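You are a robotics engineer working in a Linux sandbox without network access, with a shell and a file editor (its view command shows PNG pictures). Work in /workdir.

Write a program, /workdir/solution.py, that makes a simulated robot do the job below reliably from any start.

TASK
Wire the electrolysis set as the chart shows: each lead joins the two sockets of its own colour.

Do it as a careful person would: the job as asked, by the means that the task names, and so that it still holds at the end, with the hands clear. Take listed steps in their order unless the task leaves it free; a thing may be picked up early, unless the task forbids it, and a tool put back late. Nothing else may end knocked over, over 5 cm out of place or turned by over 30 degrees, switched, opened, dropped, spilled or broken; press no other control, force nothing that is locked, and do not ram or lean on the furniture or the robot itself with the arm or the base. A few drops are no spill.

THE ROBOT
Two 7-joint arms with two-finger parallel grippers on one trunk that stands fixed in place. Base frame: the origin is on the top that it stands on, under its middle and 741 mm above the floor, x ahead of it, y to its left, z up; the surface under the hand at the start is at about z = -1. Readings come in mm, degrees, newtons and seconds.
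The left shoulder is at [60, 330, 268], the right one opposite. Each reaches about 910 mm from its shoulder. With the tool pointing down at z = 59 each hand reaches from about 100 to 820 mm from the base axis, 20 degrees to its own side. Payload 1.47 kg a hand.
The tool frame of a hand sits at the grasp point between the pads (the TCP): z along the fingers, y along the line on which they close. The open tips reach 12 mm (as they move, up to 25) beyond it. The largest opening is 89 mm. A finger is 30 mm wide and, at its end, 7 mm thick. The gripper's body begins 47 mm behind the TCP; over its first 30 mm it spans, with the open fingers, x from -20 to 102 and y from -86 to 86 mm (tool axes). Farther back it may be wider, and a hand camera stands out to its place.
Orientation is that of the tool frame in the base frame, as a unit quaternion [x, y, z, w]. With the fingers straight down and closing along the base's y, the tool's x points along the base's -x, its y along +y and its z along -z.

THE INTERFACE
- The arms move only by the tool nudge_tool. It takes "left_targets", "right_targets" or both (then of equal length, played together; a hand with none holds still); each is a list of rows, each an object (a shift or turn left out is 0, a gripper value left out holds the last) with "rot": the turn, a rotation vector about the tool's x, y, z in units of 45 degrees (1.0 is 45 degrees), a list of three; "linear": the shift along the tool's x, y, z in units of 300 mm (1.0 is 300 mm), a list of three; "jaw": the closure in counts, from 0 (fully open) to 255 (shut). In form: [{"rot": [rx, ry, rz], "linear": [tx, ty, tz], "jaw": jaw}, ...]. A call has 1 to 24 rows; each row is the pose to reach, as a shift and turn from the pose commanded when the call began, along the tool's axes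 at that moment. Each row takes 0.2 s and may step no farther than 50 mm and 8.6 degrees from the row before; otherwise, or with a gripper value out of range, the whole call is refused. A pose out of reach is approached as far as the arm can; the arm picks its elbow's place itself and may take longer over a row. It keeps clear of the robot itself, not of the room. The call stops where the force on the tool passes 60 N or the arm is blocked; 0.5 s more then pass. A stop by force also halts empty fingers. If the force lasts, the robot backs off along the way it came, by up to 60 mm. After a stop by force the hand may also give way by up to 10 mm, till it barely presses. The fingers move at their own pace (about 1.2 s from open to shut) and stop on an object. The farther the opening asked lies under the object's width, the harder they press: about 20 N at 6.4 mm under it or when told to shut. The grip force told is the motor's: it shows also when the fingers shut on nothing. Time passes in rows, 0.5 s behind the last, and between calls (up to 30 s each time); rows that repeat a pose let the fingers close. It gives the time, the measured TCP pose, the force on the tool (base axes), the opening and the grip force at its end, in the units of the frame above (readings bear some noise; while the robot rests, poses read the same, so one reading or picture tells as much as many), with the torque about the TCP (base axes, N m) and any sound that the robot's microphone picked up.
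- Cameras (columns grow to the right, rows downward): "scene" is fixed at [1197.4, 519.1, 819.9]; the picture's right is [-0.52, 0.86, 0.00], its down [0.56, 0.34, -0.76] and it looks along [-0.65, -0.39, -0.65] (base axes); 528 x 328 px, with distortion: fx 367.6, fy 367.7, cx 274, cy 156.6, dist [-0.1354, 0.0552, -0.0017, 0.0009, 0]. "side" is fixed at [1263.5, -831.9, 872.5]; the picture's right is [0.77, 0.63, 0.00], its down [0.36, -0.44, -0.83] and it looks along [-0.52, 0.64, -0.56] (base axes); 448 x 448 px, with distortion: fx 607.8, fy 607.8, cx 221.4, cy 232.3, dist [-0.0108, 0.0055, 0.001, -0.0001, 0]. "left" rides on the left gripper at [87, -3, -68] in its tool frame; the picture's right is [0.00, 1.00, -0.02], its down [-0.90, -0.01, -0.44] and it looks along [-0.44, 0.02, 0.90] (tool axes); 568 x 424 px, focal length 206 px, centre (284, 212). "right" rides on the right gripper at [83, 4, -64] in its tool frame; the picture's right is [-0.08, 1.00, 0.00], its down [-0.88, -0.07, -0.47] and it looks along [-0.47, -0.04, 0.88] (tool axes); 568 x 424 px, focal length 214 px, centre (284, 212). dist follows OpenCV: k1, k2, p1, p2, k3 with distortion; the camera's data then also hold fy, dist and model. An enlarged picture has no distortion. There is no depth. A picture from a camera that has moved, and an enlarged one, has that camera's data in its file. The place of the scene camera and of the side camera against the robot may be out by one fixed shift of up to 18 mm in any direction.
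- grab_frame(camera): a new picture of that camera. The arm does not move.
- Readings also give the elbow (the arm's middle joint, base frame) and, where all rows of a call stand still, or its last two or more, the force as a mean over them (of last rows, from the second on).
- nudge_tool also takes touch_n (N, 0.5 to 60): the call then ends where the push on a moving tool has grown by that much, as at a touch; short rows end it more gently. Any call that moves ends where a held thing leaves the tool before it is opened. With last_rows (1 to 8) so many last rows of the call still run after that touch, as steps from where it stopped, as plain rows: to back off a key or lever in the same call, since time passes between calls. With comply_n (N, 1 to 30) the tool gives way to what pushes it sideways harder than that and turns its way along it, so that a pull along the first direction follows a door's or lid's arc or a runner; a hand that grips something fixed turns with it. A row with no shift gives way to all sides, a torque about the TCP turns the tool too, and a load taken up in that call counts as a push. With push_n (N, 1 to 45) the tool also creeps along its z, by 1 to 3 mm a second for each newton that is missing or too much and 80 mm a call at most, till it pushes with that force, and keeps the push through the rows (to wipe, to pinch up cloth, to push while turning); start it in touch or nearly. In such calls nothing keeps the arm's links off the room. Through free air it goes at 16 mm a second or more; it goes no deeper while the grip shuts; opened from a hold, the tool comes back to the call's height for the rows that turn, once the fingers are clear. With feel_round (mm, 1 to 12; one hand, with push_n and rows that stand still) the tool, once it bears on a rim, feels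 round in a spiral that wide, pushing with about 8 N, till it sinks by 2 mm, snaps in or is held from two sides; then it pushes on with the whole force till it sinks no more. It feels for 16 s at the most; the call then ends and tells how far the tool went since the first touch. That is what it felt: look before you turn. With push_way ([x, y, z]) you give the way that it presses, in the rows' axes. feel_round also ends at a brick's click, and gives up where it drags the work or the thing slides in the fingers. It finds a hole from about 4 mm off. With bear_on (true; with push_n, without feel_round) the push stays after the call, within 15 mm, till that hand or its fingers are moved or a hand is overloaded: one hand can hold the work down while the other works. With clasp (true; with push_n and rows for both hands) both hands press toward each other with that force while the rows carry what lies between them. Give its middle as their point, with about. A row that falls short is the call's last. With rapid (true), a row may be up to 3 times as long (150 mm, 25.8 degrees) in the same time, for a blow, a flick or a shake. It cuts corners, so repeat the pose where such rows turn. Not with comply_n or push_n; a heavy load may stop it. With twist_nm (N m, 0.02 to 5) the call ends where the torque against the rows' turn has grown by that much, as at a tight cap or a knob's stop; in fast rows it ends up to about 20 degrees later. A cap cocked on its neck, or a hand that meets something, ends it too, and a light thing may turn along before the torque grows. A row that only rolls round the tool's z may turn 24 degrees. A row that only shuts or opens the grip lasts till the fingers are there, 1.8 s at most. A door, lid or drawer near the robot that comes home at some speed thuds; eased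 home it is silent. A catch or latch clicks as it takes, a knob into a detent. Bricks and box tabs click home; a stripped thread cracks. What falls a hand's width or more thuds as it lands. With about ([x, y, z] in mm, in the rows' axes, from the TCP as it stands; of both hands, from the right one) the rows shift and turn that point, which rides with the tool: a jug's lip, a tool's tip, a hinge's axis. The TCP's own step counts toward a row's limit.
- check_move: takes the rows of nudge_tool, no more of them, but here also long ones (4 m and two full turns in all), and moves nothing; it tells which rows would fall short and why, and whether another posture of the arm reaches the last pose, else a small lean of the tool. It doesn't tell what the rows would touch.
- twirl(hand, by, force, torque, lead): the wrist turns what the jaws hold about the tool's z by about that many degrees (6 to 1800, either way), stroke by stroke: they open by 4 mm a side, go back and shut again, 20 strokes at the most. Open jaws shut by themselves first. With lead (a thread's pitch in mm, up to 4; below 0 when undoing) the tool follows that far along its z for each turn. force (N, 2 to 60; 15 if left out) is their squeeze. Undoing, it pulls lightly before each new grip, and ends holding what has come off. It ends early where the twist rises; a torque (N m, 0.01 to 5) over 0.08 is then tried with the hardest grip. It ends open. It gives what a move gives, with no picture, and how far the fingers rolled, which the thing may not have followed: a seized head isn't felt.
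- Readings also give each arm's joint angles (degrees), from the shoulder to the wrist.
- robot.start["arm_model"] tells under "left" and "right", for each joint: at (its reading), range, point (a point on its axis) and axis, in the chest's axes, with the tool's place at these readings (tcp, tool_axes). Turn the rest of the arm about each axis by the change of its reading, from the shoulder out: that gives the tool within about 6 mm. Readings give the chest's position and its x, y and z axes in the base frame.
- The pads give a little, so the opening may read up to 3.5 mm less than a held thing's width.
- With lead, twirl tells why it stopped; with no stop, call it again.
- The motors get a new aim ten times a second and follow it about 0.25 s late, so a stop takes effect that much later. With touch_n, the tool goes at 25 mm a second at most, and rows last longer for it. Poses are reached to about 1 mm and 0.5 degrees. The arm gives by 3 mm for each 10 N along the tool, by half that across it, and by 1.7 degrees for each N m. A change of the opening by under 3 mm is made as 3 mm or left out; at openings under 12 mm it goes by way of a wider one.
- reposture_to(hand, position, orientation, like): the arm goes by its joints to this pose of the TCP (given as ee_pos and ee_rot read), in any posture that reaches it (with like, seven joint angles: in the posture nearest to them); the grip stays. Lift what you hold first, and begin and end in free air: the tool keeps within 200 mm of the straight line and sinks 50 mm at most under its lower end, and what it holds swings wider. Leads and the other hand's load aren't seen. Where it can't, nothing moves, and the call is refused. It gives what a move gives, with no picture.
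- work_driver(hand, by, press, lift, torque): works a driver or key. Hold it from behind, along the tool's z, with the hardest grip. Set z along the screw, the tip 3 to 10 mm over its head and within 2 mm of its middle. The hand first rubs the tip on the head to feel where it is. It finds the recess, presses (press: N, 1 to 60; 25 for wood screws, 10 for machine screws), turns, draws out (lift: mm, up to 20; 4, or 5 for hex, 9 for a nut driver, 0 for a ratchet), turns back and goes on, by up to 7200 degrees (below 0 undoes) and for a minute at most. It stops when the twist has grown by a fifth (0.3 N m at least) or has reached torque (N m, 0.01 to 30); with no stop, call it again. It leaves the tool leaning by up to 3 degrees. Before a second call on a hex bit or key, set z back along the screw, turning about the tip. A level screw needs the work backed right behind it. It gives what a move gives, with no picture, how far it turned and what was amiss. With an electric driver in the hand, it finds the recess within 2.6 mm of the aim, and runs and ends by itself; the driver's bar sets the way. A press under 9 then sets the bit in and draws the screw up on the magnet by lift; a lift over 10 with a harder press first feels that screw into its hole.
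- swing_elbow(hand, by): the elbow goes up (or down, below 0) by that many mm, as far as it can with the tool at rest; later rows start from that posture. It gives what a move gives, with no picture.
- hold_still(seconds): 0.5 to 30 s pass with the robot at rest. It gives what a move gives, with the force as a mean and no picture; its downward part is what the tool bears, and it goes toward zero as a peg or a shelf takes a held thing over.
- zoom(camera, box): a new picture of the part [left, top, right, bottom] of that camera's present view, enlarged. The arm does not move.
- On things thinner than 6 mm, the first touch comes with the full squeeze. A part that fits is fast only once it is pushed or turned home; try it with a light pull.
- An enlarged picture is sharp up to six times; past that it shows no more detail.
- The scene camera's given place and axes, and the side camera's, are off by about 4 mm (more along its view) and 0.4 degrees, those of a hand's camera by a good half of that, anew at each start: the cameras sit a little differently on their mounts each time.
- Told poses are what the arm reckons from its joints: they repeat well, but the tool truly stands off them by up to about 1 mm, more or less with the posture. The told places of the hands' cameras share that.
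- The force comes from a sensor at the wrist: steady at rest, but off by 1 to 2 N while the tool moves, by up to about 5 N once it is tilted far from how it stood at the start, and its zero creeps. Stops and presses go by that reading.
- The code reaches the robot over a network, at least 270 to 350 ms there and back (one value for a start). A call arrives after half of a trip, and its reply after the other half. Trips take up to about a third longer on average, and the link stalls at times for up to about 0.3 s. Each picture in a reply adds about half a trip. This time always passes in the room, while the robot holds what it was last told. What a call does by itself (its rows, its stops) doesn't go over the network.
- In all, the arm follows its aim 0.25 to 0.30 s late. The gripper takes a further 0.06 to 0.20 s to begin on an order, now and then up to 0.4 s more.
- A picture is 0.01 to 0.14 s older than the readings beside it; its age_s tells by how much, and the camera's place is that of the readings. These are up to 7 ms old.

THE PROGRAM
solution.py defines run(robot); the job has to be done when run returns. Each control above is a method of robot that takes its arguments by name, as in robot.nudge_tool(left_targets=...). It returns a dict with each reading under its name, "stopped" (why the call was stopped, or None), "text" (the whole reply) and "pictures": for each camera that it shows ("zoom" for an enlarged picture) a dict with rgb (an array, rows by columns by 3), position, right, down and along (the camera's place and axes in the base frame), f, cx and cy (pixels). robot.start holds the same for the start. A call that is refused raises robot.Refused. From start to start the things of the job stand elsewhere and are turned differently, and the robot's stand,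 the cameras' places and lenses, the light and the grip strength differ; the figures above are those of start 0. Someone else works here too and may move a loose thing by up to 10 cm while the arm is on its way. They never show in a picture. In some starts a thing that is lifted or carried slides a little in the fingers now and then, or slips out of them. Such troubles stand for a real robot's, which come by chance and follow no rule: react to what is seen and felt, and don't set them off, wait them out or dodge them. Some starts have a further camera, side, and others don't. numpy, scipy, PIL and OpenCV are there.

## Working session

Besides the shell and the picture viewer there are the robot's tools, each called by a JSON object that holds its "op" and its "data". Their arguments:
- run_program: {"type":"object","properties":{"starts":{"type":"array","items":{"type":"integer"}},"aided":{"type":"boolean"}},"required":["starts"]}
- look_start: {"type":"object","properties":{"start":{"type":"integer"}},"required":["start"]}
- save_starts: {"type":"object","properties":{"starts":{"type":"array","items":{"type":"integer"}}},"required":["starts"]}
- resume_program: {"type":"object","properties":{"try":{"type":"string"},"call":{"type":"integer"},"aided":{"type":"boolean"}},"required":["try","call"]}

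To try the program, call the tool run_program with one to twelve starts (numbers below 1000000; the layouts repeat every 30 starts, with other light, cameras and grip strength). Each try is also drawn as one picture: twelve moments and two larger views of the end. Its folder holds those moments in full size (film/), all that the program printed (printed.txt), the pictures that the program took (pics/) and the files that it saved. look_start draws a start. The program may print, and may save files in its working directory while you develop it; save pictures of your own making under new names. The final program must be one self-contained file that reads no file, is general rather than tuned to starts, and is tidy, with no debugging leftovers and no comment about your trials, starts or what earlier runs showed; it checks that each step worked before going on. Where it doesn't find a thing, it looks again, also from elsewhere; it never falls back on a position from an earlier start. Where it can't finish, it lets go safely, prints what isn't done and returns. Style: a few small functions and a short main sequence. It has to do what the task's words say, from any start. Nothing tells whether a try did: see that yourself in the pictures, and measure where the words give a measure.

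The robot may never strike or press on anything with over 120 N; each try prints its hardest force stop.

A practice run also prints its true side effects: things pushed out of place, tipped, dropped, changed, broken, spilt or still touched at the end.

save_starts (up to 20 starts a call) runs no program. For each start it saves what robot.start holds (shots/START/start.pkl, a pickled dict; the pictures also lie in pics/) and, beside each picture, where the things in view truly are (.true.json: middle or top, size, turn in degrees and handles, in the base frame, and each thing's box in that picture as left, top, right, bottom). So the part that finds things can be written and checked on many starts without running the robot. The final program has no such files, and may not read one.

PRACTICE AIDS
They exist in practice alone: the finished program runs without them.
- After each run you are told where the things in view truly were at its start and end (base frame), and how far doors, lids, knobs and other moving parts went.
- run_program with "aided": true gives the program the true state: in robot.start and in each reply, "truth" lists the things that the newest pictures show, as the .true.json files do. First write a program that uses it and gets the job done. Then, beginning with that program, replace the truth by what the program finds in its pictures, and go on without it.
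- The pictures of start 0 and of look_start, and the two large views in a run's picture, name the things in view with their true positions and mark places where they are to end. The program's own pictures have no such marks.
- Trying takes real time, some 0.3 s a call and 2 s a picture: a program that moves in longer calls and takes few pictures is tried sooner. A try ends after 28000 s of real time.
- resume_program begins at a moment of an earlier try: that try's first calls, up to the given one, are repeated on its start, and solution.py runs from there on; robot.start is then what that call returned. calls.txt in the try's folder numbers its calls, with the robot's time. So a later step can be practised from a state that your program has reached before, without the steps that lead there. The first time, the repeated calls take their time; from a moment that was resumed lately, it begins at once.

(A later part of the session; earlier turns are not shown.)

View /workdir/v/g.jpg

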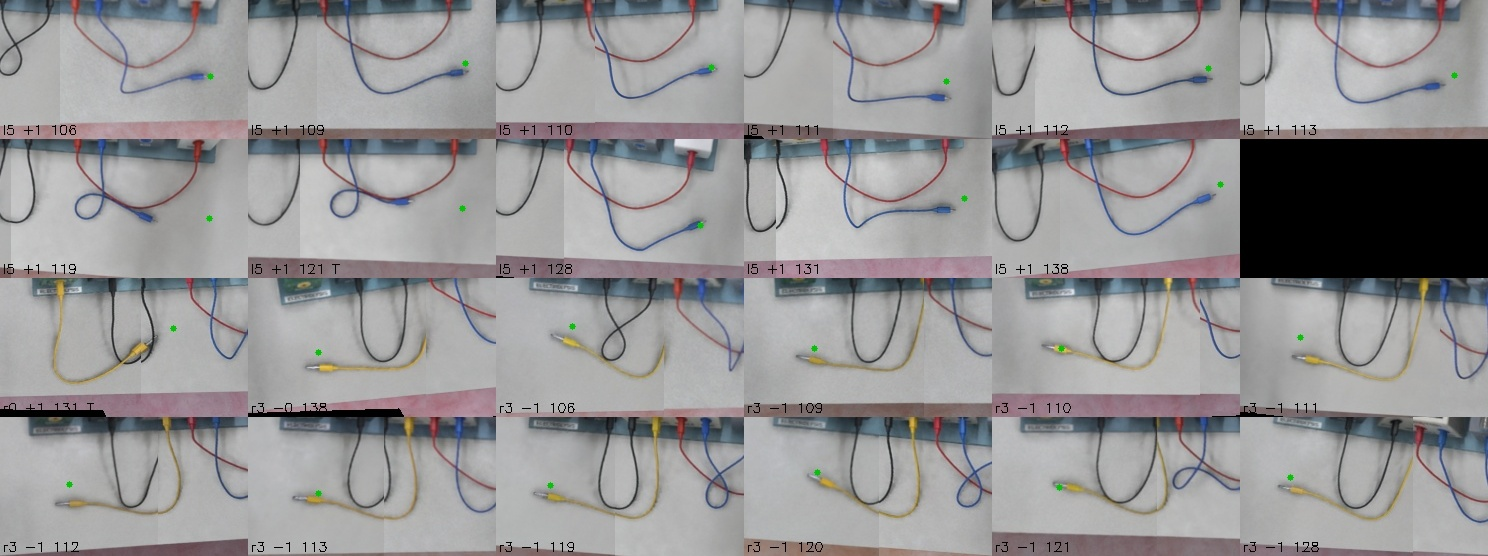

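```bash
cd /workdir && cat src/d_work.py
```

```text
class Plug:
    """A plug on the table. Clutter is what lies in the fingers' way, and curl the side that its cable bends to.

    Its direction is counted on along the cable, so that a loop adds a full turn to it."""

    def __init__(self, bench, lead, score, place, direction):
        turn = bend(lead, (place - 22 * heading(direction) - bench.points[0, 0])[:2] / CELL, direction + 180)
        self.place, self.direction = place, wrap(direction + turn) - turn
        ahead, aside = ((bench.points - place) @ heading(way) for way in (direction, direction - 90))
        fingers = (np.abs(ahead + 8) < 17) & (np.abs(np.abs(aside) - 15) < 4.5)
        cable = (lead > 0.5) & (apart(bench.points, place) < 220) & (bench.inside > 0)
        around = np.mean(bench.room[apart(bench.points, place) < 45] > 0)
        self.score = score - max(0, 0.5 - around) - 0.2 * (bench.clearance(place, np.inf) < 0)
        self.clutter = np.mean(bench.room[fingers] == 0) + max(0, 0.75 - self.score)
        curl = np.clip(turn / 90 + 0.6 * np.sign(aside[cable].sum()), -1, 1)
        self.curl = bench.laid_curl if apart(place, bench.laid) < 40 else curl


def loose_lead(bench, colour):
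    """The map of a lead outside the row of devices, and its plugs there; the surest first."""
    clearance = bench.clearance(bench.points, 85 if colour == "black" else 38)
    lead = bench.lead(colour) * (clearance > 0)
    on_table = ndimage.distance_transform_edt(bench.inside == 0) * CELL < 25
    found = spot_plugs(lead, bench.points, CELL, on_table & (clearance > 6))
    found = [plug for plug in found if all(apart(plug[1], s.at(12)) > 25 for s in bench.pair(colour, True))]
    plugs = sorted((Plug(bench, lead, *plug) for plug in found[:6]), key=lambda plug: -plug.score)
    count = len(bench.pair(colour, False))
    return lead, [p for rank, p in enumerate(plugs) if p.score > (0.45 if rank < count else plugs[0].score - 0.1)]


def wrist_yaw(hand, place, yaw):
    """The nearest yaw that the wrist can take at this place."""
    middle = np.degrees(np.arctan2(*(place - hand.shoulder)[1::-1])) + 8 * (hand.side - 1)
    return middle + np.clip(wrap(yaw - middle), -160, 160)


def hover(bench, hand, place, yaw, width):
    bench.make_room(hand, place)
    above = pose([*place[:2], bench.table + 125], wrist_yaw(hand, place, yaw))
    clear = pose([*hand.aim[:2], max(above[2], hand.aim[2])], hand.aim[3])
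    hand.go(clear, shifted(above, 35 * UP), above, width=width)


def touch_down(hand, place, yaw):
    """Lowers the fingers till they touch and holds them just above that; gives how high above the table it was."""
    station = pose([*place[:2], hand.table + FINGER_END], wrist_yaw(hand, place, yaw))
    above = shifted(station, 60 * UP) if hand.aim[2] > station[2] + 60 else shifted(hand.aim, 15 * UP)
    hand.go(above, shifted(station, 20 * UP))
    hand.move(shifted(station, -6 * UP), step=2.5, touch_n=3)
    gap = max(hand.pose[2] - station[2], -0.5)
    hand.move(shifted(station, (gap + 1) * UP))
    return gap


def let_go(hand, width):
    hand.grip(width)
    hand.move(shifted(hand.aim, 30 * UP), step=10)


def look_down(hand, place):
    """Close maps of the leads round a place on the table, and their points."""
    points = patch(place, 85, 85, 0.5)
    rgb = hand.look(place, 2.6).sample(points)
    ground = ground_light(rgb, 0.5)
    return {colour: lead_map(rgb, colour, ground) for colour in PIN}, points


def find_grasp(hand, colour, near):
    """Where and at which yaw to grip the plug that lies near this place, and where leads lie round it."""
    leads, points = look_down(hand, near)
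    found = spot_plugs(leads[colour], points, 0.5, apart(points, near) < 15)
    if not found:
        raise Trouble(f"the {colour} plug was not in its place")
    log('fine', *found[0])
    _, middle, direction = max(found, key=lambda plug: plug[0] - 0.02 * apart(plug[1], near))
    leads[colour] *= np.abs((points - middle) @ heading(direction + 90)) > 10.5
    return middle - 10.5 * heading(direction), direction + 180, points[np.max(list(leads.values()), 0) > 0.7]


def landings(bench, place, yaw, things):
    """Distances along yaw from a grasp at which the fingers may come down between these things; the best first."""
    along, aside = (things - place) @ heading(yaw), np.abs((things - place) @ heading(yaw + 90))

    def safe(way):
        beyond = bench.cell(place - 80 * np.sign(way) * heading(yaw))
        return bench.clearance(place + way * heading(yaw)) > 52 and bench.inside.flat[beyond] > 0

    def cost(way):
        pushed_on = (aside < 7) & (along > way) & (along < -15)
        return np.sum((aside < 18.5) & (np.abs(along - way) < 20)) + 5 * np.sum(pushed_on) + abs(way)

    ways = [way for way in range(-52, 57, 4) if abs(way) > 20 and safe(way)]
    sweeps = sorted((min(group, key=cost) for _, group in itertools.groupby(ways, np.sign)), key=cost)
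    covered = np.sum((aside < np.where(along < 3, 5, 2)) & (np.abs(along) < 17)) > 35
    return [0] * (not covered) + sweeps


def land(bench, hand, place, yaw, things, flip):
    """Brings the fingers down at a grasp, or else on the bare table before or behind it; gives how far off."""
    for landing in landings(bench, place, yaw, things):
        gap = touch_down(hand, place + landing * heading(yaw), yaw + flip)
        if landing or gap > 2.2: log('NOTE land', landing, round(gap))
        if gap < (2.2 if landing else 5.5):
            return landing
    raise Trouble("there was no room for the fingers round a plug")


def sweep(hand, colour, place, yaw):
    """Slides the open fingers along the table to a grasp, and follows the plug if that shifts it."""
    for _ in range(3):
        hand.move(pose([*place[:2], hand.aim[2]], hand.aim[3]), step=4, touch_n=6)
        shift = (find_grasp(hand, colour, place - 8 * heading(yaw))[0] - place) @ heading(yaw)
        log('NOTE shift', round(shift))
        if -5 < shift < 1.5:
            return
        place = place + (shift + 2) * heading(yaw)


def pick(bench, hand, colour, plug, turn=0):
    """Takes a plug by its body, sweeping aside what is in the way.

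    The pin points away from the hand's camera, unless the other way round leaves more room for a turn to come."""
    usual, flipped = (wrist_yaw(hand, plug.place, plug.direction + way) for way in (180, 0))
    flip = 180 * (turn * flipped < turn * usual and bench.clearance(plug.place + 115 * heading(flipped)) > 10)
    hover(bench, hand, plug.place, plug.direction + 180 + flip, 22)
    place, yaw, things = find_grasp(hand, colour, plug.place)
    if land(bench, hand, place, yaw, things, flip):
        with contextlib.suppress(Trouble):
            sweep(hand, colour, place, yaw)
    hand.grip(0)
    if hand.width > 15.5:
        hand.grip(22)
        hand.move(shifted(hand.aim, 3.5 * UP))
        hand.grip(0)
    log('pinch', hand.name, hand.pose, 'gap', 0, 'width', hand.width)
    if not 11.5 < hand.width < 15.5:
        let_go(hand, 34)
        raise Trouble(f"the {colour} plug could not be gripped")


def carry(bench, hand, goal):
    """Lifts what the hand holds and takes it to the goal, giving way if its cable catches on something."""
    bench.make_room(hand, goal)
    start, height = hand.aim.copy(), min(goal[2], hand.table + 110)
    if not hand.move(shifted(start, max(0, height - start[2]) * UP), goal, step=22, touch_n=3):
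        back = start - hand.aim
        hand.move(hand.aim + back * 25 / max(25, np.linalg.norm(back[:3])))
        raise Trouble("a lead caught on something or slipped out of the fingers")


def fly_over(bench, hand, socket, waiting, curl):
    """Lifts a free lead clear of the others and lowers it so that its far plug lies ready for the second socket."""
    second = next(s for s in bench.pair(socket.colour, False) if s is not socket)
    overhang, toward = 40 * heading(socket.yaw), np.sign(curl + 0.3 * np.sign(second.place[1] - socket.place[1]))
    allowed = slack(bench, socket.colour) & (apart(bench.points, waiting[:3] - 100 * heading(socket.yaw)) < 275)
    allowed &= apart(bench.points - overhang, hand.shoulder) < HIGH_REACH
    handy = np.any([h.reaches(bench.points + overhang) for h in bench.hands if serves(bench, h, second)], 0)
    merit = allowed * (3 + 0.3 * handy + np.minimum((bench.points[..., 1] - waiting[1]) * toward, 150) / 300)
    spot = bench.free_spot([], waiting[:3] + overhang + 230 * toward * heading(socket.yaw + 90), 50, merit)
    log('tail', spot[:2].round(), curl)
    carry(bench, hand, hand.within(pose([*hand.aim[:2], hand.table + HANG], hand.aim[3])))
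    bench.make_room(hand, min(spot, waiting, key=lambda place: place[1] * hand.side))
    above = pose(spot - overhang + HANG * UP, socket.yaw)
    hand.go(hand.within(above), step=18)
    hand.go(*(hand.within(shifted(above, -drop * UP)) for drop in (50, 110)), waiting, step=18)


def lay_down(bench, hand, spot, yaw):
    """Sets down what the hand holds, at this spot or as far toward it as it gets."""
    try:
        carry(bench, hand, pose(spot + 70 * UP, yaw))
    finally:
        hand.move(pose([*hand.aim[:2], hand.table + FINGER_END + 3], hand.aim[3]), step=8, touch_n=4)
        let_go(hand, 89 if bench.clearance(hand.aim[:3]) > 80 else 34)


def pinned(bench, colour):
    """Whether both ends of a lead run toward the board and are not seen to meet: its bend lies under it."""
    parts = ndimage.label(ndimage.binary_dilation(bench.lead(colour) > 0.5, iterations=3))[0]
    ends = {parts.flat[bench.cell(plug.place)] for plug in loose_lead(bench, colour)[1][:2]
            if bench.clearance(plug.place - 190 * heading(plug.direction)) < 42}
    return len(ends) == 2


def hold_board(bench, hand, near):
    """Presses the shut fingers against the board's front edge, as close to this place as the hand can work."""
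    socket = min(bench.sockets[1:-1], key=lambda s: (not hand.reaches(s.at(60)), apart(s.place, near)))
    station, out = pose([*socket.at(60)[:2], bench.table + FINGER_END + 1.5], socket.yaw), heading(socket.yaw)
    hand.go(shifted(station, 130 * UP), shifted(station, 20 * UP), width=0)
    hand.move(station, step=4, touch_n=3)
    if not hand.move(shifted(hand.aim, -32 * out), step=2, touch_n=4):
        hand.move(shifted(hand.aim, -20 * out), step=5)


def peel(bench, colour, plug, most):
    """Pulls a lead from under the board, first forward and then sideways; True once it is slack."""
    hand = min(bench.hands, key=lambda h: apart(plug.place, h.shoulder))
    holder = bench.other(hand)
    pick(bench, hand, colour, plug)
    start, rest = shifted(hand.aim, 18 * UP), hand.force
    try:
        hold_board(bench, holder, plug.place)
        for step in range(17):
            goal = hand.within(shifted(start, 22 * step * heading((5 + 4 * step) * hand.side)))
            hand.move(goal, goal, step=5)
            pull = np.linalg.norm(hand.force - rest)
            log('NOTE', round(pull))
            if step > 4 and pull < 3.5 or pull > most:
                break
        return pull < 3.5 and hand.width > 11.5
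    finally:
        holder.move(shifted(holder.pose, 12 * heading(holder.aim[3])), step=8)
        bench.withdraw([holder])
        near = 0.7 * hand.aim[:3] + 0.3 * plug.place
        lay_down(bench, hand, bench.free_spot([hand], near, 25, slack(bench, colour)), hand.aim[3])


def side_views(hand, viewer):
    """Pictures of the held plug at three heights, in its hand's tool frame."""
    views = []
    for lift in (0, 12, 12):
        if lift:
            hand.move(shifted(hand.aim, lift * (UP + 0.4 * heading(hand.aim[3]))))
        views.append(viewer.look(hand.pose[:3] + axes(hand.pose).apply([-15, 0, 15]), 6).in_tool_frame(hand.pose))
        views[-1].eye -= finger_shift(views[-1], hand.width)
    return views


def tip_off(hand, rest):
    """Points the pin down, draws it out from under a cable that hangs on it and comes back over that."""
    out = heading(rest[3])
    tipped = pose(rest[:3] + 25 * out + 24 * UP, rest[3], -55)
    way_back = shifted(rest, 35 * out + 50 * UP), shifted(rest, 40 * UP), rest
    if not hand.move(tipped, shifted(tipped, 30 * out + 15 * UP), step=4, touch_n=3):
        hand.move(rest, step=10)
        raise Trouble("a cable was caught in the fingers")
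    hand.go(*way_back)


def inspect(hand, viewer, colour):
    """The held plug's tip in the tool frame and its pitch, as the other hand's camera sees them."""
    rest, aside = hand.aim.copy(), np.array([0, viewer.side, 0])
    spot = rest[:3] + 190 * heading(rest[3] + 90 * viewer.side) + 10 * UP
    while not viewer.reaches(spot + 45 * aside) and apart(spot, rest[:3]) < 400:
        spot += 10 * heading(rest[3] + 90 * viewer.side)
    station = pose(spot, rest[3] + 90 * viewer.side, 20)
    viewer.go(shifted(station, 50 * aside + 90 * UP), station, width=70)
    score, shoulder, pitch, covered = fit_held_plug(side_views(hand, viewer), colour)
    if covered > 1.5 and score > 2.4:
        log('NOTE covered', covered)
        tip_off(hand, rest)
        score, shoulder, pitch, covered = fit_held_plug(side_views(hand, viewer), colour)
    log('held', covered, score, shoulder, pitch)
    if not (score > 2.4 and covered <= 1.5 and -30 < shoulder[0] < -17.8 and shoulder[2] < 22.7 and -14 <= pitch <= 6):
        raise Trouble(f"the {colour} plug sat badly in the fingers")
    return shoulder - PIN[colour] * heading(pitch)[[0, 2, 1]], max(-pitch, -3)


def back_up(bench, hand, socket):
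    """Sets the shut fingers against the back of the socket's device, so that it cannot slide."""
    on_unit, out = 2 <= bench.sockets.index(socket) <= 5, heading(socket.yaw)
    depth = DEVICE_DEPTH * socket.radius / DISC_RADIUS
    station = pose(socket.at(-depth - 21, -6 * hand.side, 14 if on_unit else 5), socket.yaw - 90 * hand.side, -35)
    station[:3] -= axes(station).apply([0, 0, FINGER_END])
    turning = pose(socket.at(20, 250 * hand.side, 190), station[3] + 30 * hand.side)
    hand.go(shifted(hand.aim, [0, 50 * hand.side, 90]), turning, shifted(station, 140 * UP + 25 * out),
            shifted(station, 35 * UP), width=0)
    if not hand.move(station, step=5, touch_n=4):
        log('landed', (hand.pose - station)[2])
        if hand.pose[2] > station[2] + 10:
            raise Trouble("there was no room behind a device")
    if hand.move(shifted(hand.aim, 16 * out), step=1, touch_n=1.8):
        raise Trouble("a device was not in its place")
    log('backed', (hand.pose - station)[:3] @ out, (hand.pose - station)[2], hand.force)


def line_up(hand, socket, tip, pitch, offset):
    """Brings the pin before the hole; gives the pose in which its tip is at the hole's mouth."""
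    mouth, out = pose(socket.at(0, *offset), socket.yaw, pitch), heading(socket.yaw)
    mouth[:3] -= axes(mouth).apply(tip)
    hand.go(shifted(mouth, 12 * out), step=15)
    if hand.width < 11.5:
        raise Trouble("a lead slipped out of the fingers")
    view = hand.look(socket.at(15), 3)
    hole, clarity = spot_hole(view, socket.place, socket.yaw)
< truncated 10 characters >= (at_height(view.eye, hole, socket.place[2]) - socket.place) * (clarity > 0.17)
    log('hole', moved[[2, 1, 0]], clarity)
    socket.place, mouth = socket.place + moved, shifted(mouth, moved)
    hand.move(hand.aim + 0.8 * (shifted(mouth, out) - hand.pose), step=5)
    return mouth


def push(hand, holder, socket, mouth, entered=False):
    """Pushes in short steps till the plug snaps in or will not go on; gives the depth that it got to.

    The arms give under load, so the holder's aim is advanced to keep it in its place."""
    out, stand, rest = heading(socket.yaw), holder.pose.copy(), hand.force
    for _ in range(40):
        force, off, given = hand.force - rest, mouth - hand.pose, stand - holder.pose
        depth = (off - given)[:3] @ out
        log('push', force @ out, depth, off[:3] @ heading(socket.yaw + 90), off[2], force, holder.force, given[0], hand.width, hand.snapped)
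        entered, tipping = entered or depth > ENTERED[socket.colour], abs(off[2]) > 4.5
        if hand.snapped or tipping or force @ out > (44 if entered else 11) or depth > PIN[socket.colour] + 2.5:
            break
        aside = 0.6 * off[:3] if force @ out < 1 else 0.15 * force
        goal = shifted(hand.aim, np.clip(aside - aside @ out * out, -1, 1) - (4 if entered else 2.5) * out)
        goal[3:] += 0.7 * off[3:]
        counter = {holder: [holder.aim + 0.85 * given]} if force @ out < 26 else {}
        if not travel({hand: [goal, goal], **counter}, step=2.2):
            break
        holder.read(hand.reply)
    back = (stand - holder.pose)[:3] @ out * out
    travel({h: [shifted(h.pose, back)] for h in (hand, holder)}, step=6)
    log('eased', hand.force - rest, (mouth - hand.pose)[:3] @ heading(socket.yaw + 90), (mouth - hand.pose)[2], holder.force)
    return depth


def enter(hand, holder, socket, tip, pitch):
    """Pushes the pin in till it snaps or holds against a light pull, trying round the aim if it meets the rim."""
    out = heading(socket.yaw)
    for offset in ((0, 0), (0, -1.4), (0, 1.4), (1.3, 0), (-1.3, 0)):
        mouth = line_up(hand, socket, tip, pitch, offset)
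        depth = push(hand, holder, socket, mouth)
        if hand.snapped or not hand.move(shifted(hand.aim, (depth + 5) * out), step=1.5, touch_n=2.5):
            if depth <= ENTERED[socket.colour]:
                push(hand, holder, socket, mouth, entered=True)
            return mouth
        if depth > ENTERED[socket.colour]:
            break
    raise Trouble(f"the {socket.colour} plug did not find its hole")


def grip_anew(hand, mouth, depth):
    """Slides the fingers along a plug that sticks in its socket, to this depth past the mouth pose."""
    out = heading(mouth[3])
    goal = shifted(hand.aim, ((mouth - hand.pose)[:3] @ out - depth) * out + (mouth[2] - hand.aim[2]) * UP)
    hand.grip(20)
    hand.move(goal, step=5, touch_n=5)
    hand.grip(0)


def press_home(hand, holder, socket, mouth):
    """Pushes from behind on a plug that slides in the fingers before it is home."""
    grip_anew(hand, mouth, PIN[socket.colour] - 27)
    log('NOTE boot', hand.width)
    if hand.width > 5:
        push(hand, holder, socket, shifted(hand.pose, (PIN[socket.colour] - 9) * heading(socket.yaw)), entered=True)


def pull_out(hand, socket, mouth):
    """Takes a plug that will not go home by its body again and pulls lightly; True if it came out."""
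    grip_anew(hand, mouth, PIN[socket.colour] - 7)
    log('NOTE pull', hand.width)
    return hand.move(shifted(hand.aim, 40 * heading(socket.yaw)), step=3, touch_n=4) and hand.width > 11.5


def plug_in(bench, hand, socket, curl):
    holder = bench.other(hand)
    waiting = pose(socket.at(100, 0, 45), socket.yaw, 10)
    if bench.pair(socket.colour, True):
        carry(bench, hand, shifted(waiting, 30 * UP))
        hand.go(waiting, step=15)
    else:
        fly_over(bench, hand, socket, waiting, curl)
    try:
        tip, pitch = inspect(hand, holder, socket.colour)
        back_up(bench, holder, socket)
        hand.snapped = False
        mouth = enter(hand, holder, socket, tip, pitch)
        if not hand.snapped:
            press_home(hand, holder, socket, mouth)
        if not hand.snapped and pull_out(hand, socket, mouth):
            raise Trouble(f"the {socket.colour} plug did not go home")
        socket.wired, socket.home = True, hand.snapped
        let_go(hand, 22)
    finally:
        travel({hand: [waiting], holder: [shifted(holder.aim, -5 * heading(socket.yaw))]}, step=25)
        if not socket.wired:
            bench.withdraw([holder])


def slack(bench, colour, length=300):
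    """The places before the board to which a lead can be taken, held this far from its wired end."""
    allowed = (bench.clearance(bench.points, np.inf) > 95) & (bench.inside > 35)
    for socket in bench.pair(colour, True):
        allowed &= apart(bench.points, socket.at(45)) < length - 45
    return allowed


def cable_run(bench, colour, lead, plugs):
    """For each cell, about how much cable lies between it and the lead's other end than the one that is wanted."""
    if plugs:
        return 260 - 1.3 * apart(bench.points, plugs[0].place - 50 * heading(plugs[0].direction))
    for socket in bench.pair(colour, True):
        way = 45 + way_along(ndimage.maximum_filter(lead, 7) > 0.4, apart(bench.points, socket.at(30)) < 20)
        return np.clip(way, apart(bench.points, socket.place), 260)
    return 260 - np.minimum(bench.inside, bench.clearance(bench.points)) / 2


def cable_grasp(bench, colour, lead, plugs):
    """A free stretch of cable near a lead's loose plug: its place, direction and distance from the wired end."""
    cable = (ndimage.gaussian_filter(lead, 1) > 0.35) & (bench.clearance(bench.points) > 60) & (bench.inside > 0)
    parts = ndimage.label(cable, np.ones((3, 3)))[0]
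    sizes = np.bincount(parts.ravel(), (cable & (bench.inside > 20)).ravel())
    cable &= (sizes[parts] >= 0.3 * sizes.max()) & np.any([hand.reaches(bench.points) for hand in bench.hands], 0)
    for plug in plugs:
        cable &= apart(bench.points, plug.place) > 42
    if not cable.any():
        raise Trouble(f"the {colour} lead was not found")
    others = (bench.room == 0) & (ndimage.maximum_filter(lead, 5) < 0.3)
    merit = -ndimage.uniform_filter(800.0 * (bench.room == 0) + 2000 * others, int(40 / CELL))
    way = cable_run(bench, colour, lead, plugs)
    best = np.where(cable, merit + 2 * way, -np.inf).argmax()
    place = bench.points.reshape(-1, 3)[best]
    near = bench.points[cable & (apart(bench.points, place) < 18)]
    direction = np.linalg.svd(near - near.mean(0))[2][0]
    return place, np.degrees(np.arctan(direction[1] / (direction[0] + 1e-9))), way.flat[best]


def pinch_cable(bench, hand, colour, place, yaw):
    hover(bench, hand, place, yaw, 26)
    leads, points = look_down(hand, place)
    place = points.reshape(-1, 3)[np.argmax(ndimage.gaussian_filter(leads[colour], 3) - apart(points, place) / 35)]
    touch_down(hand, place, yaw)
    hand.grip(0)
    log('pinch', hand.name, hand.pose, 'gap', 0, 'width', hand.width)
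    if hand.width < 1:
        let_go(hand, 34)
        raise Trouble(f"the {colour} cable could not be gripped")


def draw_out(bench, colour, lead, plugs):
    """Draws a lead into the open by its cable, where no plug of it can be taken. A hanging end is hoisted first."""
    place, yaw, length = cable_grasp(bench, colour, lead, plugs)
    anchors, way = [socket.at(80) for socket in bench.pair(colour, True)], apart(bench.points, place)
    hand = min(bench.hands, key=lambda h: (not h.reaches(place), apart(np.mean([place, *anchors], 0), h.shoulder)))
    hanging = not plugs and bench.inside.flat[bench.cell(place)] < 90
    merit = (np.minimum(way, 200) + 2 * bench.inside) / 100 if hanging else way > 80
    spot = bench.free_spot([hand], place, 75, slack(bench, colour, length - 15) * merit)
    log('DRAW', colour, hand.name, place, yaw, length, spot, hanging)
    pinch_cable(bench, hand, colour, place, yaw)
    if hanging:
        sideways = 75 * np.sign(spot[1] - place[1])
        hand.move(pose([*anchors, spot][0] + (length - 70) * UP, sideways), step=22, touch_n=3)
    lay_down(bench, hand, spot, hand.aim[3])


def unwinding(bench, hand, plug, socket):
    """The turn that a plug needs first, where the wrist's own way round would wind a tight loop into its cable."""
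    span = sum(socket.place[1] - wired.place[1] for wired in bench.pair(socket.colour, True))
    yaw = plug.direction - 180 * np.sign(span)
    return -0.8 * yaw if abs(span) > 150 and abs(wrist_yaw(hand, plug.place, yaw) - yaw) > 8 else 0


def serves(bench, hand, socket):
    """Whether this hand can push a plug into the socket while the other one holds the device."""
    return (bench.sockets.index(socket) - 3) * hand.side > -2 and hand.reaches(socket.at(143, -25 * hand.side))


def choose(bench, plugs, sockets):
    """The best (plug, hand, socket), or None. The far plug should fall toward its socket and clear of wired leads."""
    def cost(option):
        plug, hand, socket = option
        way = apart(plug.place, socket.place) / 500 - (plug.place[1] + socket.place[1]) * hand.side / 1000
        onward = sum(np.sign(other.place[1] - socket.place[1]) for other in sockets)
        crowd = sum(max(0, 110 - apart(s.place, socket.at(0, 230 * onward))) for s in bench.sockets if s.wired) / 80
        return 3 * (not serves(bench, hand, socket)) + 5 * plug.clutter + way + crowd - 0.7 * onward * plug.curl

    options = [(plug, hand, socket) for plug, hand, socket in itertools.product(plugs, bench.hands, sockets)
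               if hand.reaches(plug.place - [10, 0, 0]) and bench.clearance(plug.place) > 50]
    return min(options, key=cost, default=None)


def advance(bench, colour, missed):
    """One step of work on a lead: a plug goes into a socket, or to where the right hand for that reaches it."""
    lead, plugs = loose_lead(bench, colour)
    for p in plugs: log('plug', colour, p.score, p.place, p.direction, 'clutter', p.clutter)
    untried = [plug for plug in plugs if all(apart(plug.place, place) > 20 for place in missed)]
    choice = choose(bench, untried, bench.pair(colour, False))
    if choice is None or len(missed) > 2:
        missed.clear()
        return draw_out(bench, colour, lead, plugs)
    plug, hand, socket = choice
    turn = unwinding(bench, hand, plug, socket)
    direct = serves(bench, hand, socket) and not turn
    log('PLAN', colour, hand.name, bench.sockets.index(socket), plug.place, direct)
    if direct:
        bench.measure(hand, socket)
    missed.append(plug.place)
    if turn: log('NOTE unwind', round(turn))
    pick(bench, hand, colour, plug, turn)
    hands = [hand] if serves(bench, hand, socket) else bench.hands
    spot = bench.free_spot(hands, socket.at(130), 40, slack(bench, colour))
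    try:
        if direct:
            plug_in(bench, hand, socket, plug.curl)
        elif not bench.pair(colour, True):
            fly_over(bench, hand, socket, pose(spot + [-20, 100 * hand.side, 110], socket.yaw), hand.side)
    finally:
        if 2 < hand.width < 17:
            bench.laid, bench.laid_curl = spot, plug.curl
            lay_down(bench, hand, spot, np.clip(hand.aim[3] + turn, -125, 125) if turn else socket.yaw)
    missed.clear()


def attempt(step, *things):
    """Whether a step worked out."""
    try:
        return step(*things) in (None, True)
    except Trouble as trouble:
        log('TROUBLE', trouble)
        print("Setback:", trouble)
        return False


def get_ready(bench):
    """Calibrates the hands and finds the sockets, from other places if need be."""
    travel({hand: [pose([480, 300 * hand.side, 300], hand.aim[3])] for hand in bench.hands})
    for dx, dy in LOOKOUTS:
        if attempt(bench.survey, (dx, dy)) and attempt(bench.calibrate, np.array([600, 3 * dy, 0])):
            if any(attempt(bench.find_sockets, x) for x in (590, 630, 555)):
                return
    raise Trouble("the table or the sockets were not found")


def release(bench, colour):
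    """Frees a lead that the board stands on, by its outer and its inner plug in turn."""
    for end, most in zip((max, min, max, min), (23, 28, 34, 40)):
        plugs = loose_lead(bench, colour)[1][:2]
        if plugs: log('PLAN', colour, 'free', 9, end(plugs, key=lambda plug: plug.place[0]).place, True)
        free = plugs and attempt(peel, bench, colour, end(plugs, key=lambda plug: plug.place[0]), most)
        bench.survey()
        attempt(bench.find_sockets, 590)
        if free:
            return


def wire(bench, colour):
    """Works on a lead till both its plugs are in; after a mishap the table is looked at from elsewhere."""
    missed, mishaps = [], 0
    for _ in range(STEPS):
        if DB['t'] > 1600: return
        if not bench.pair(colour, False):
            return
        worked = attempt(bench.survey, LOOKOUTS[mishaps % len(LOOKOUTS)]) and attempt(advance, bench, colour, missed)
        mishaps = 0 if worked else mishaps + 1
        if not all(socket.home for socket in bench.pair(colour, True)):
            attempt(review, bench)


def plugged(bench, socket):
    """From 0 to 1: how much of a plug's back end the survey's pictures show before this socket."""
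    points = grid(socket.place, heading(socket.yaw), heading(socket.yaw + 90), np.arange(22, 34), np.arange(-40, 41))
    seen = [lead_map(view.sample(points), socket.colour, 0.8 * np.median(view.rgb)).mean(0) for view in bench.views]
    return ndimage.uniform_filter1d(seen, 4).max()


def review(bench):
    """Marks the sockets whose plugs none of several surveys shows. One that had snapped in needs a loose plug too."""
    doubted = [socket for socket in bench.sockets if socket.wired]
    for lookout in LOOKOUTS:
        bench.survey(lookout)
        log('NOTE plugged', *[round(float(plugged(bench, s)), 1) for s in bench.sockets])
        doubted = [socket for socket in doubted if plugged(bench, socket) < 0.5]
        if not doubted:
            return
    for socket in doubted:
        loose = any(p.score > 0.7 and bench.clearance(p.place) > 50 for p in loose_lead(bench, socket.colour)[1])
        socket.wired, socket.home = socket.home and not loose, False


def run(robot):
    bench = Bench(robot)
    try:
        get_ready(bench)
        for colour in PIN:
            if pinned(bench, colour):
                release(bench, colour)
        for _ in range(2):
            if not all(socket.wired for socket in bench.sockets):
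                for colour in PIN:
                    wire(bench, colour)
                review(bench)
    except (Trouble, robot.Refused) as trouble:
        print("Stopped:", trouble)
        bench.withdraw(bench.hands)
    undone = [colour for colour in PIN if sum(socket.home for socket in bench.pair(colour, True)) < 2]
    print("Not plugged home at both ends: " + ", ".join(undone) if undone else "All four leads are plugged in.")
```

```bash
cd /workdir && cat src/a_core.py src/c_bench.py; cat fin.sh mk.sh; wc -l src/*.py
```

```text
"""Wires the electrolysis set: each lead is plugged into the two sockets of its own colour.

The hand cameras find the sockets and plugs. One hand takes a plug, the other looks at how it sits in the fingers
and then holds the device from behind while the plug is pushed in till it snaps. Units: mm, degrees, newtons.
"""
import contextlib
import itertools

import cv2
import numpy as np
from scipy import ndimage
from scipy.optimize import least_squares
from scipy.spatial.transform import Rotation

UP = np.array([0.0, 0.0, 1.0])
PAD_FRONT, PAD_END = 14.2, 11.2
FINGER_END, OPEN_FINGER_END, SCREWS = 25.2, 12.6, 2.6
DISC_RADIUS, SOCKET_HEIGHT, DEVICE_DEPTH = 11.0, 41.5, 94.0
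CELL = 1.25
REACH, HIGH_REACH, HANG = 700.0, 625.0, 395.0
ARM, WRIST_BACK, WRIST_UP = 628.0, 76.0, 247.0
POSTURE = [10, -7, 0, 112, 0, 66, 10]
LOOKOUTS = [(0, 0), (0, 70), (-30, -70)]
STEPS = 10
PIN = {"black": 10.0, "red": 14.0, "blue": 14.0, "yellow": 30.0}
ENTERED = {"black": 3.5, "red": 6.0, "blue": 6.0, "yellow": 10.0}
PIN_RADIUS = {"black": 2.5, "red": 1.5, "blue": 1.5, "yellow": 2.9}


class Trouble(Exception):
    """A step did not work out."""


def wrap(degrees):
    return (degrees + 180.0) % 360.0 - 180.0


def heading(degrees):
    """Level unit vector at this angle from the base's x."""
    return np.array([np.cos(np.radians(degrees)), np.sin(np.radians(degrees)), 0.0])


def apart(places, other):
    """Distance seen from above."""
    return np.linalg.norm((places - other)[..., :2], axis=-1)


def at_height(eye, place, height):
    """The point at this height on the line of sight to a place."""
    return eye + (place - eye) * (height - eye[2]) / (place[2] - eye[2])


def pose(place, yaw, pitch=0.0, roll=0.0):
    """Tool pose. At zero angles the fingers point down and the hand's camera is on the +x side."""
    return np.array([*place, yaw, pitch, roll], float)


def shifted(p, by):
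    return p + [*by, 0, 0, 0]


def axes(p):
    return Rotation.from_euler("ZYX", [p[3], p[4], p[5] + 180.0], degrees=True)


class Picture:
    """A hand camera's picture with its place (eye) and axes (columns: right, down, along)."""

    def __init__(self, data, cast=1.0):
        self.rgb = (np.asarray(data["rgb"]) / cast).astype(np.float32)
        self.f, self.centre = data["f"], np.array([data["cx"], data["cy"]])
        self.size = np.array(self.rgb.shape[1::-1])
        self.eye = np.array(data["position"], float)
        self.frame = np.array([data["right"], data["down"], data["along"]]).T

    def project(self, points):
        seen = (np.asarray(points) - self.eye) @ self.frame
        return self.centre + self.f * seen[..., :2] / np.maximum(seen[..., 2:], 1.0)

    def sample(self, points, image=None):
        """The image's values at a grid of points in space; NaN outside the picture."""
        at = (self.project(points) - 0.5).astype(np.float32)
        return cv2.remap(self.rgb if image is None else image, at, None, cv2.INTER_LINEAR, borderValue=[np.nan] * 3)

    def in_tool_frame(self, p):
        inward = axes(p).inv()
        self.eye, self.frame = inward.apply(self.eye - p[:3]), inward.as_matrix() @ self.frame
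        return self


class Hand:
    """One arm with its gripper and camera; aim is the pose that it was last told."""

    def __init__(self, robot, name):
        self.robot, self.name, self.snapped = robot, name, False
        self.side = 1 if name == "left" else -1
        self.shoulder = np.array([60.0, 330.0 * self.side, 268.0])
        self.aim = pose([0, 0, 0], self.side * robot.start[name + "_joint angles"][6])
        self.read(robot.start)
        self.aim = self.pose.copy()
        self.lens = robot.start["pictures"].get(name) or robot.grab_frame(camera=name)["pictures"][name]
        mount = Picture(self.lens).in_tool_frame(self.pose)
        self.eye, self.frame = mount.eye, mount.frame
        self.eye_error, self.cast, self.table = np.zeros(3), np.ones(3), None

    def read(self, reply):
        self.reply = reply
        yaw, pitch, roll = Rotation.from_quat(reply[self.name + "_ee_rot"]).as_euler("ZYX", degrees=True)
        self.pose = pose(reply[self.name + "_ee_pos"], self.aim[3] + wrap(yaw - self.aim[3]), pitch, wrap(roll - 180))
        self.force = np.array(reply[self.name + "_force"], float)
        self.width, self.joints = reply[self.name + "_grip_width"], reply[self.name + "_joint angles"]
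        self.snapped |= "snap" in reply["text"].partition("heard")[2]

    def path(self, stations, step):
        """Poses, one for each row, on straight lines through the stations."""
        poses, last = [], self.aim
        for station in stations:
            way = station - last
            count = int(np.ceil(max(1, np.linalg.norm(way[:3]) / step, np.linalg.norm(way[3:]) / 8)))
            poses += [last + way * k / count for k in range(1, count + 1)]
            last = station
        return poses

    def rows(self, poses, width):
        inward = axes(self.aim).inv()
        jaw = {} if width is None else {"jaw": int(round(255 * (1 - width / 89.0)))}
        return [{"linear": (inward.apply(p[:3] - self.aim[:3]) / 300).tolist(),
                 "rot": ((inward * axes(p)).as_rotvec(degrees=True) / 45).tolist(), **jaw} for p in poses]

    def arrive(self, reply, aim):
        self.aim = aim.copy()
        self.read(reply)
        if reply["stopped"] or f"{self.name} hand out of reach" in reply["text"]:
            self.aim = self.pose.copy()

    def move(self, *stations, **options):
        return travel({self: stations}, **options)

    def go(self, *stations, **options):
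        """A move through free air, which has to get to its end."""
        self.move(*stations, **options)
        if np.abs(self.pose - stations[-1]).max() > 12:
            raise Trouble(f"the {self.name} hand did not get to its place")
        self.aim = (self.aim + self.pose) / 2

    def grip(self, width):
        self.move(self.aim, self.aim, width=width)

    def straighten(self):
        """Undoes the twist that the upper arm gathers from move to move; the tool stays in its place."""
        if abs(self.joints[2]) > 14:
            goal = {"position": self.aim[:3].tolist(), "orientation": axes(self.aim).as_quat().tolist()}
            with contextlib.suppress(self.robot.Refused):
                self.arrive(self.robot.reposture_to(hand=self.name, like=POSTURE, **goal), self.aim)

    def look(self, at, times):
        """An enlarged picture of the part of the view round a point."""
        turn, view = axes(self.pose), Picture(self.lens)
        view.eye, view.frame = self.pose[:3] + turn.apply(self.eye), turn.as_matrix() @ self.frame
        half = view.size / times / 2
        middle = np.clip(view.project(at), half, view.size - half)
        box = [int(round(v)) for v in (*(middle - half), *(middle + half))]
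        view = Picture(self.robot.zoom(camera=self.name, box=box)["pictures"]["zoom"], self.cast)
        view.eye += turn.apply(self.eye_error)
        return view

    def reaches(self, places):
        return apart(places, self.shoulder) < REACH

    def within(self, p):
        """The pose, drawn toward the shoulder if the arm does not reach that far at its height."""
        outward = (p[:3] - self.shoulder) * [1, 1, 0]
        reach = WRIST_BACK + np.sqrt(ARM ** 2 - (p[2] + WRIST_UP - self.shoulder[2]) ** 2)
        return shifted(p, outward * min(0, reach / np.linalg.norm(outward) - 1))


def travel(routes, step=45.0, width=None, **options):
    """Takes each hand through its stations, all at the same time; False if that was stopped."""
    paths = {hand: hand.path(stations, step) for hand, stations in routes.items()}
    length = max(map(len, paths.values()), default=0)
    for first in range(0, length, 20):
        parts = {hand: (path + path[-1:] * (length - len(path)))[first:first + 20] for hand, path in paths.items()}
        rows = {hand.name + "_targets": hand.rows(part, width) for hand, part in parts.items()}
        reply = next(iter(routes)).robot.nudge_tool(**rows, **options)
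        for hand, part in parts.items():
            hand.arrive(reply, part[-1])
        if reply["stopped"]:
            return False
    return True


class Socket:
    def __init__(self, colour, place, yaw):
        self.colour, self.place, self.yaw = colour, place, yaw
        self.radius, self.wired, self.home = DISC_RADIUS, False, False

    def at(self, out=0.0, left=0.0, up=0.0):
        return self.place + out * heading(self.yaw) + left * heading(self.yaw + 90) + up * UP


def best_two(rated):
    chosen = []
    for score, place in sorted(rated, key=lambda item: -item[0]):
        if score > 0.1 and all(apart(place, other) > 50 for other in chosen):
            chosen.append(place)
    if len(chosen) < 2:
        raise Trouble("not all sockets were found")
    return chosen[:2]


class Bench:
    """The two hands and what they know of the table; laid is where a plug was last set down."""

    def __init__(self, robot):
        self.hands = [Hand(robot, "left"), Hand(robot, "right")]
        self.table, self.sockets = -5.0, []
        self.laid, self.laid_curl = np.zeros(3), 0.0

    def other(self, hand):
        return self.hands[hand is self.hands[0]]

    def pair(self, colour, wired):
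        """Those of a colour's sockets that are wired, or those that are not."""
        return [socket for socket in self.sockets if socket.colour == colour and socket.wired == wired]

    def withdraw(self, hands, shift=(0, 0)):
        """Lifts the hands and takes them to where they overlook the table."""
        goals = {h: [pose([535 + shift[0], 260 * h.side - 30 + shift[1], 310], 0, -8)] for h in hands}
        travel({h: [h.within(shifted(h.aim, (190 - h.aim[2]) * UP))] for h in hands if h.aim[2] < 180})
        if travel(goals, width=89):
            for hand in hands:
                hand.straighten()

    def make_room(self, hand, place):
        """Takes the idle hand out of the way of this one."""
        idle = self.other(hand)
        lack = 290 - (idle.aim[1] - place[1]) * idle.side
        if lack > 0:
            idle.move(shifted(idle.aim, [0, (lack + 20) * idle.side, 0]))

    def survey(self, shift=(0, 0)):
        """Maps the table from above with both hands' cameras."""
        self.withdraw(self.hands, shift)
        if min(hand.pose[2] for hand in self.hands) < 290:
            raise Trouble("a hand did not get to where it overlooks the table")
        self.points = patch(np.array([590, -20, self.table + 7]), 230, 640, CELL)
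        self.views, maps = [], []
        for hand in self.hands:
            self.views.append(hand.look(hand.pose[:3] + [165, 0, -310], 1.3))
            seen = self.views[-1].sample(self.points)
            cast = np.nanmedian(seen / (seen.mean(-1, keepdims=True) + 0.1), (0, 1))
            hand.cast = hand.cast * cast
            maps.append(seen / cast / np.nanmedian(seen) * 160)
        left = np.isnan(maps[1]) | (np.isfinite(maps[0]) & (self.points[..., 1:2] > shift[1] - 30))
        self.map = np.nan_to_num(np.where(left, *maps))
        smooth = cv2.medianBlur(self.map.astype(np.float32), 3)
        bare = (smooth.min(-1) > 85) & (smooth.min(-1) > 0.85 * smooth.max(-1))
        self.room = inner_distance(bare)
        self.inside = inner_distance(hull(self.room > 15)) + 15 * hull(self.room > 15)

    def lead(self, colour):
        return lead_map(self.map, colour, ground_light(self.map, CELL))

    def cell(self, place):
        """The flat index of the map's cell at a place."""
        return apart(self.points, place).argmin()

    def clearance(self, places, ends=38):
        """How far places lie outside the row of devices, seen from above."""
        first, last = self.sockets[0].place, self.sockets[-1].place
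        along = (last - first) / np.linalg.norm(last - first)
        beyond = np.abs((places - (first + last) / 2) @ along) - apart(last, first) / 2 - ends
        return np.maximum((places - first) @ np.cross(along, UP), beyond)

    def free_spot(self, hands, near, room, allowed=True):
        """A bare place on the table that these hands reach."""
        merit = np.minimum(self.room, room) - 0.1 * apart(self.points, near) + 200 * allowed
        merit += sum(1000 * hand.reaches(self.points + [25, 0, 0]) for hand in hands)
        return np.array([*self.points.reshape(-1, 3)[merit.argmax(), :2], self.table])

    def calibrate(self, near):
        """Finds each camera's true place from the pads, and the table's height by touch."""
        for hand in self.hands:
            spot, yaw = self.free_spot([hand], near, 100), 70 * hand.side
            self.make_room(hand, spot)
            hand.go(pose(spot + 170 * UP, yaw), pose(spot + 35 * UP, yaw), width=89)
            view = hand.look(hand.pose[:3] - 12 * UP, 2).in_tool_frame(hand.pose)
            error = eye_from_pads(view, hand.width) - view.eye
            if np.linalg.norm(error) > 15:
                raise Trouble("the pads were not seen clearly")
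            hand.eye_error = hand.eye_error + error
            if hand.move(pose(spot - 10 * UP, yaw), step=3, touch_n=3):
                raise Trouble("the table was not felt")
            self.table = hand.table = hand.pose[2] - OPEN_FINGER_END
            log('calibrated', error, self.table)
            self.withdraw([hand])

    def find_sockets(self, x):
        """The two sockets of each colour, seen from this far ahead. They lie in one row."""
        seen = {colour: [] for colour in PIN}
        for ys in ((280, -90), (90, -280)):
            travel({hand: [pose([x, y, self.table + 200], 0, 12)] for hand, y in zip(self.hands, ys)})
            for hand, y in zip(self.hands, ys):
                near = np.array([465, y, self.table + SOCKET_HEIGHT])
                view = hand.look(near, 2)
                for colour in PIN:
                    seen[colour] += spot_sockets(view, colour, near, 0, 130, 190)
        row = np.array(best_two(seen["yellow"]) + best_two(seen["blue"]))
        line, sockets = np.polyfit(row[:, 1], row[:, 0], 1), []
        for colour in PIN:
            rated = [(score - 0.005 * abs(p[0] - np.polyval(line, p[1])), p) for score, p in seen[colour]]
            sockets += [Socket(colour, p, -np.degrees(np.arctan(line[0]))) for p in best_two(rated)]
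        self.sockets = sorted(sockets, key=lambda socket: socket.place[1])
        log('sockets', *[f'{s.colour[:3]}{s.place[:2].round()}' for s in self.sockets])

    def measure(self, hand, socket):
        """Measures a socket closely from two sides. Its size tells its height more surely than the two views do."""
        views, places = [], []
        self.make_room(hand, socket.place)
        way_in = [pose(socket.at(70, 50 * hand.side, 130), socket.yaw, 15)]
        for left in (50 * hand.side, -50 * hand.side):
            hand.go(*way_in, pose(socket.at(60, left, 50), socket.yaw, 18), width=0)
            way_in = []
            views.append(hand.look(socket.place, 3.5))
            found = spot_sockets(views[-1], socket.colour, socket.place, socket.yaw, 30, 30)
            if not found or found[0][0] < 0.12:
                self.seek(hand, socket)
                raise Trouble(f"a {socket.colour} socket was not in its place")
            places.append(found[0][1])
        place, socket.yaw, socket.radius = fit_socket(views, places, socket.yaw)
        rise = np.clip(0.85 * (hand.table + SOCKET_HEIGHT * socket.radius / DISC_RADIUS - place[2]), -3, 3)
        socket.place = at_height((views[0].eye + views[1].eye) / 2, place, place[2] + rise)
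        log('socket', socket.place, socket.yaw, socket.radius, 0, found[0][0], rise)

    def seek(self, hand, socket):
        """Looks from farther off for a socket that has moved."""
        hand.move(pose(socket.at(110, 0, 160), socket.yaw, 12))
        others = np.array([s.place for s in self.sockets if s is not socket])
        found = spot_sockets(hand.look(socket.place, 1.8), socket.colour, socket.place, socket.yaw, 110, 110)
        rated = [(score - 0.001 * apart(p, socket.place), p) for score, p in found if apart(others, p).min() > 30]
        if rated:
            socket.place = max(rated, key=lambda item: item[0])[1]
cat src/[a-z]_*.py | grep -v "\blog('\|DB\[" | python3 -c "import sys;print(sys.stdin.read().rstrip())" > solution.py && python3 -m py_compile solution.py
cat src/[a-z]_*.py src/debug.py $1 > solution.py && python3 -m py_compile solution.py
  189 src/a_core.py
  215 src/b_vision.py
  153 src/c_bench.py
   40 src/collect.py
  592 src/d_work.py
   32 src/debug.py
   19 src/exp1.py
   14 src/exp2.py
   21 src/exp3.py
    1 src/exp4.py
   11 src/exp5.py
 1287 total
```

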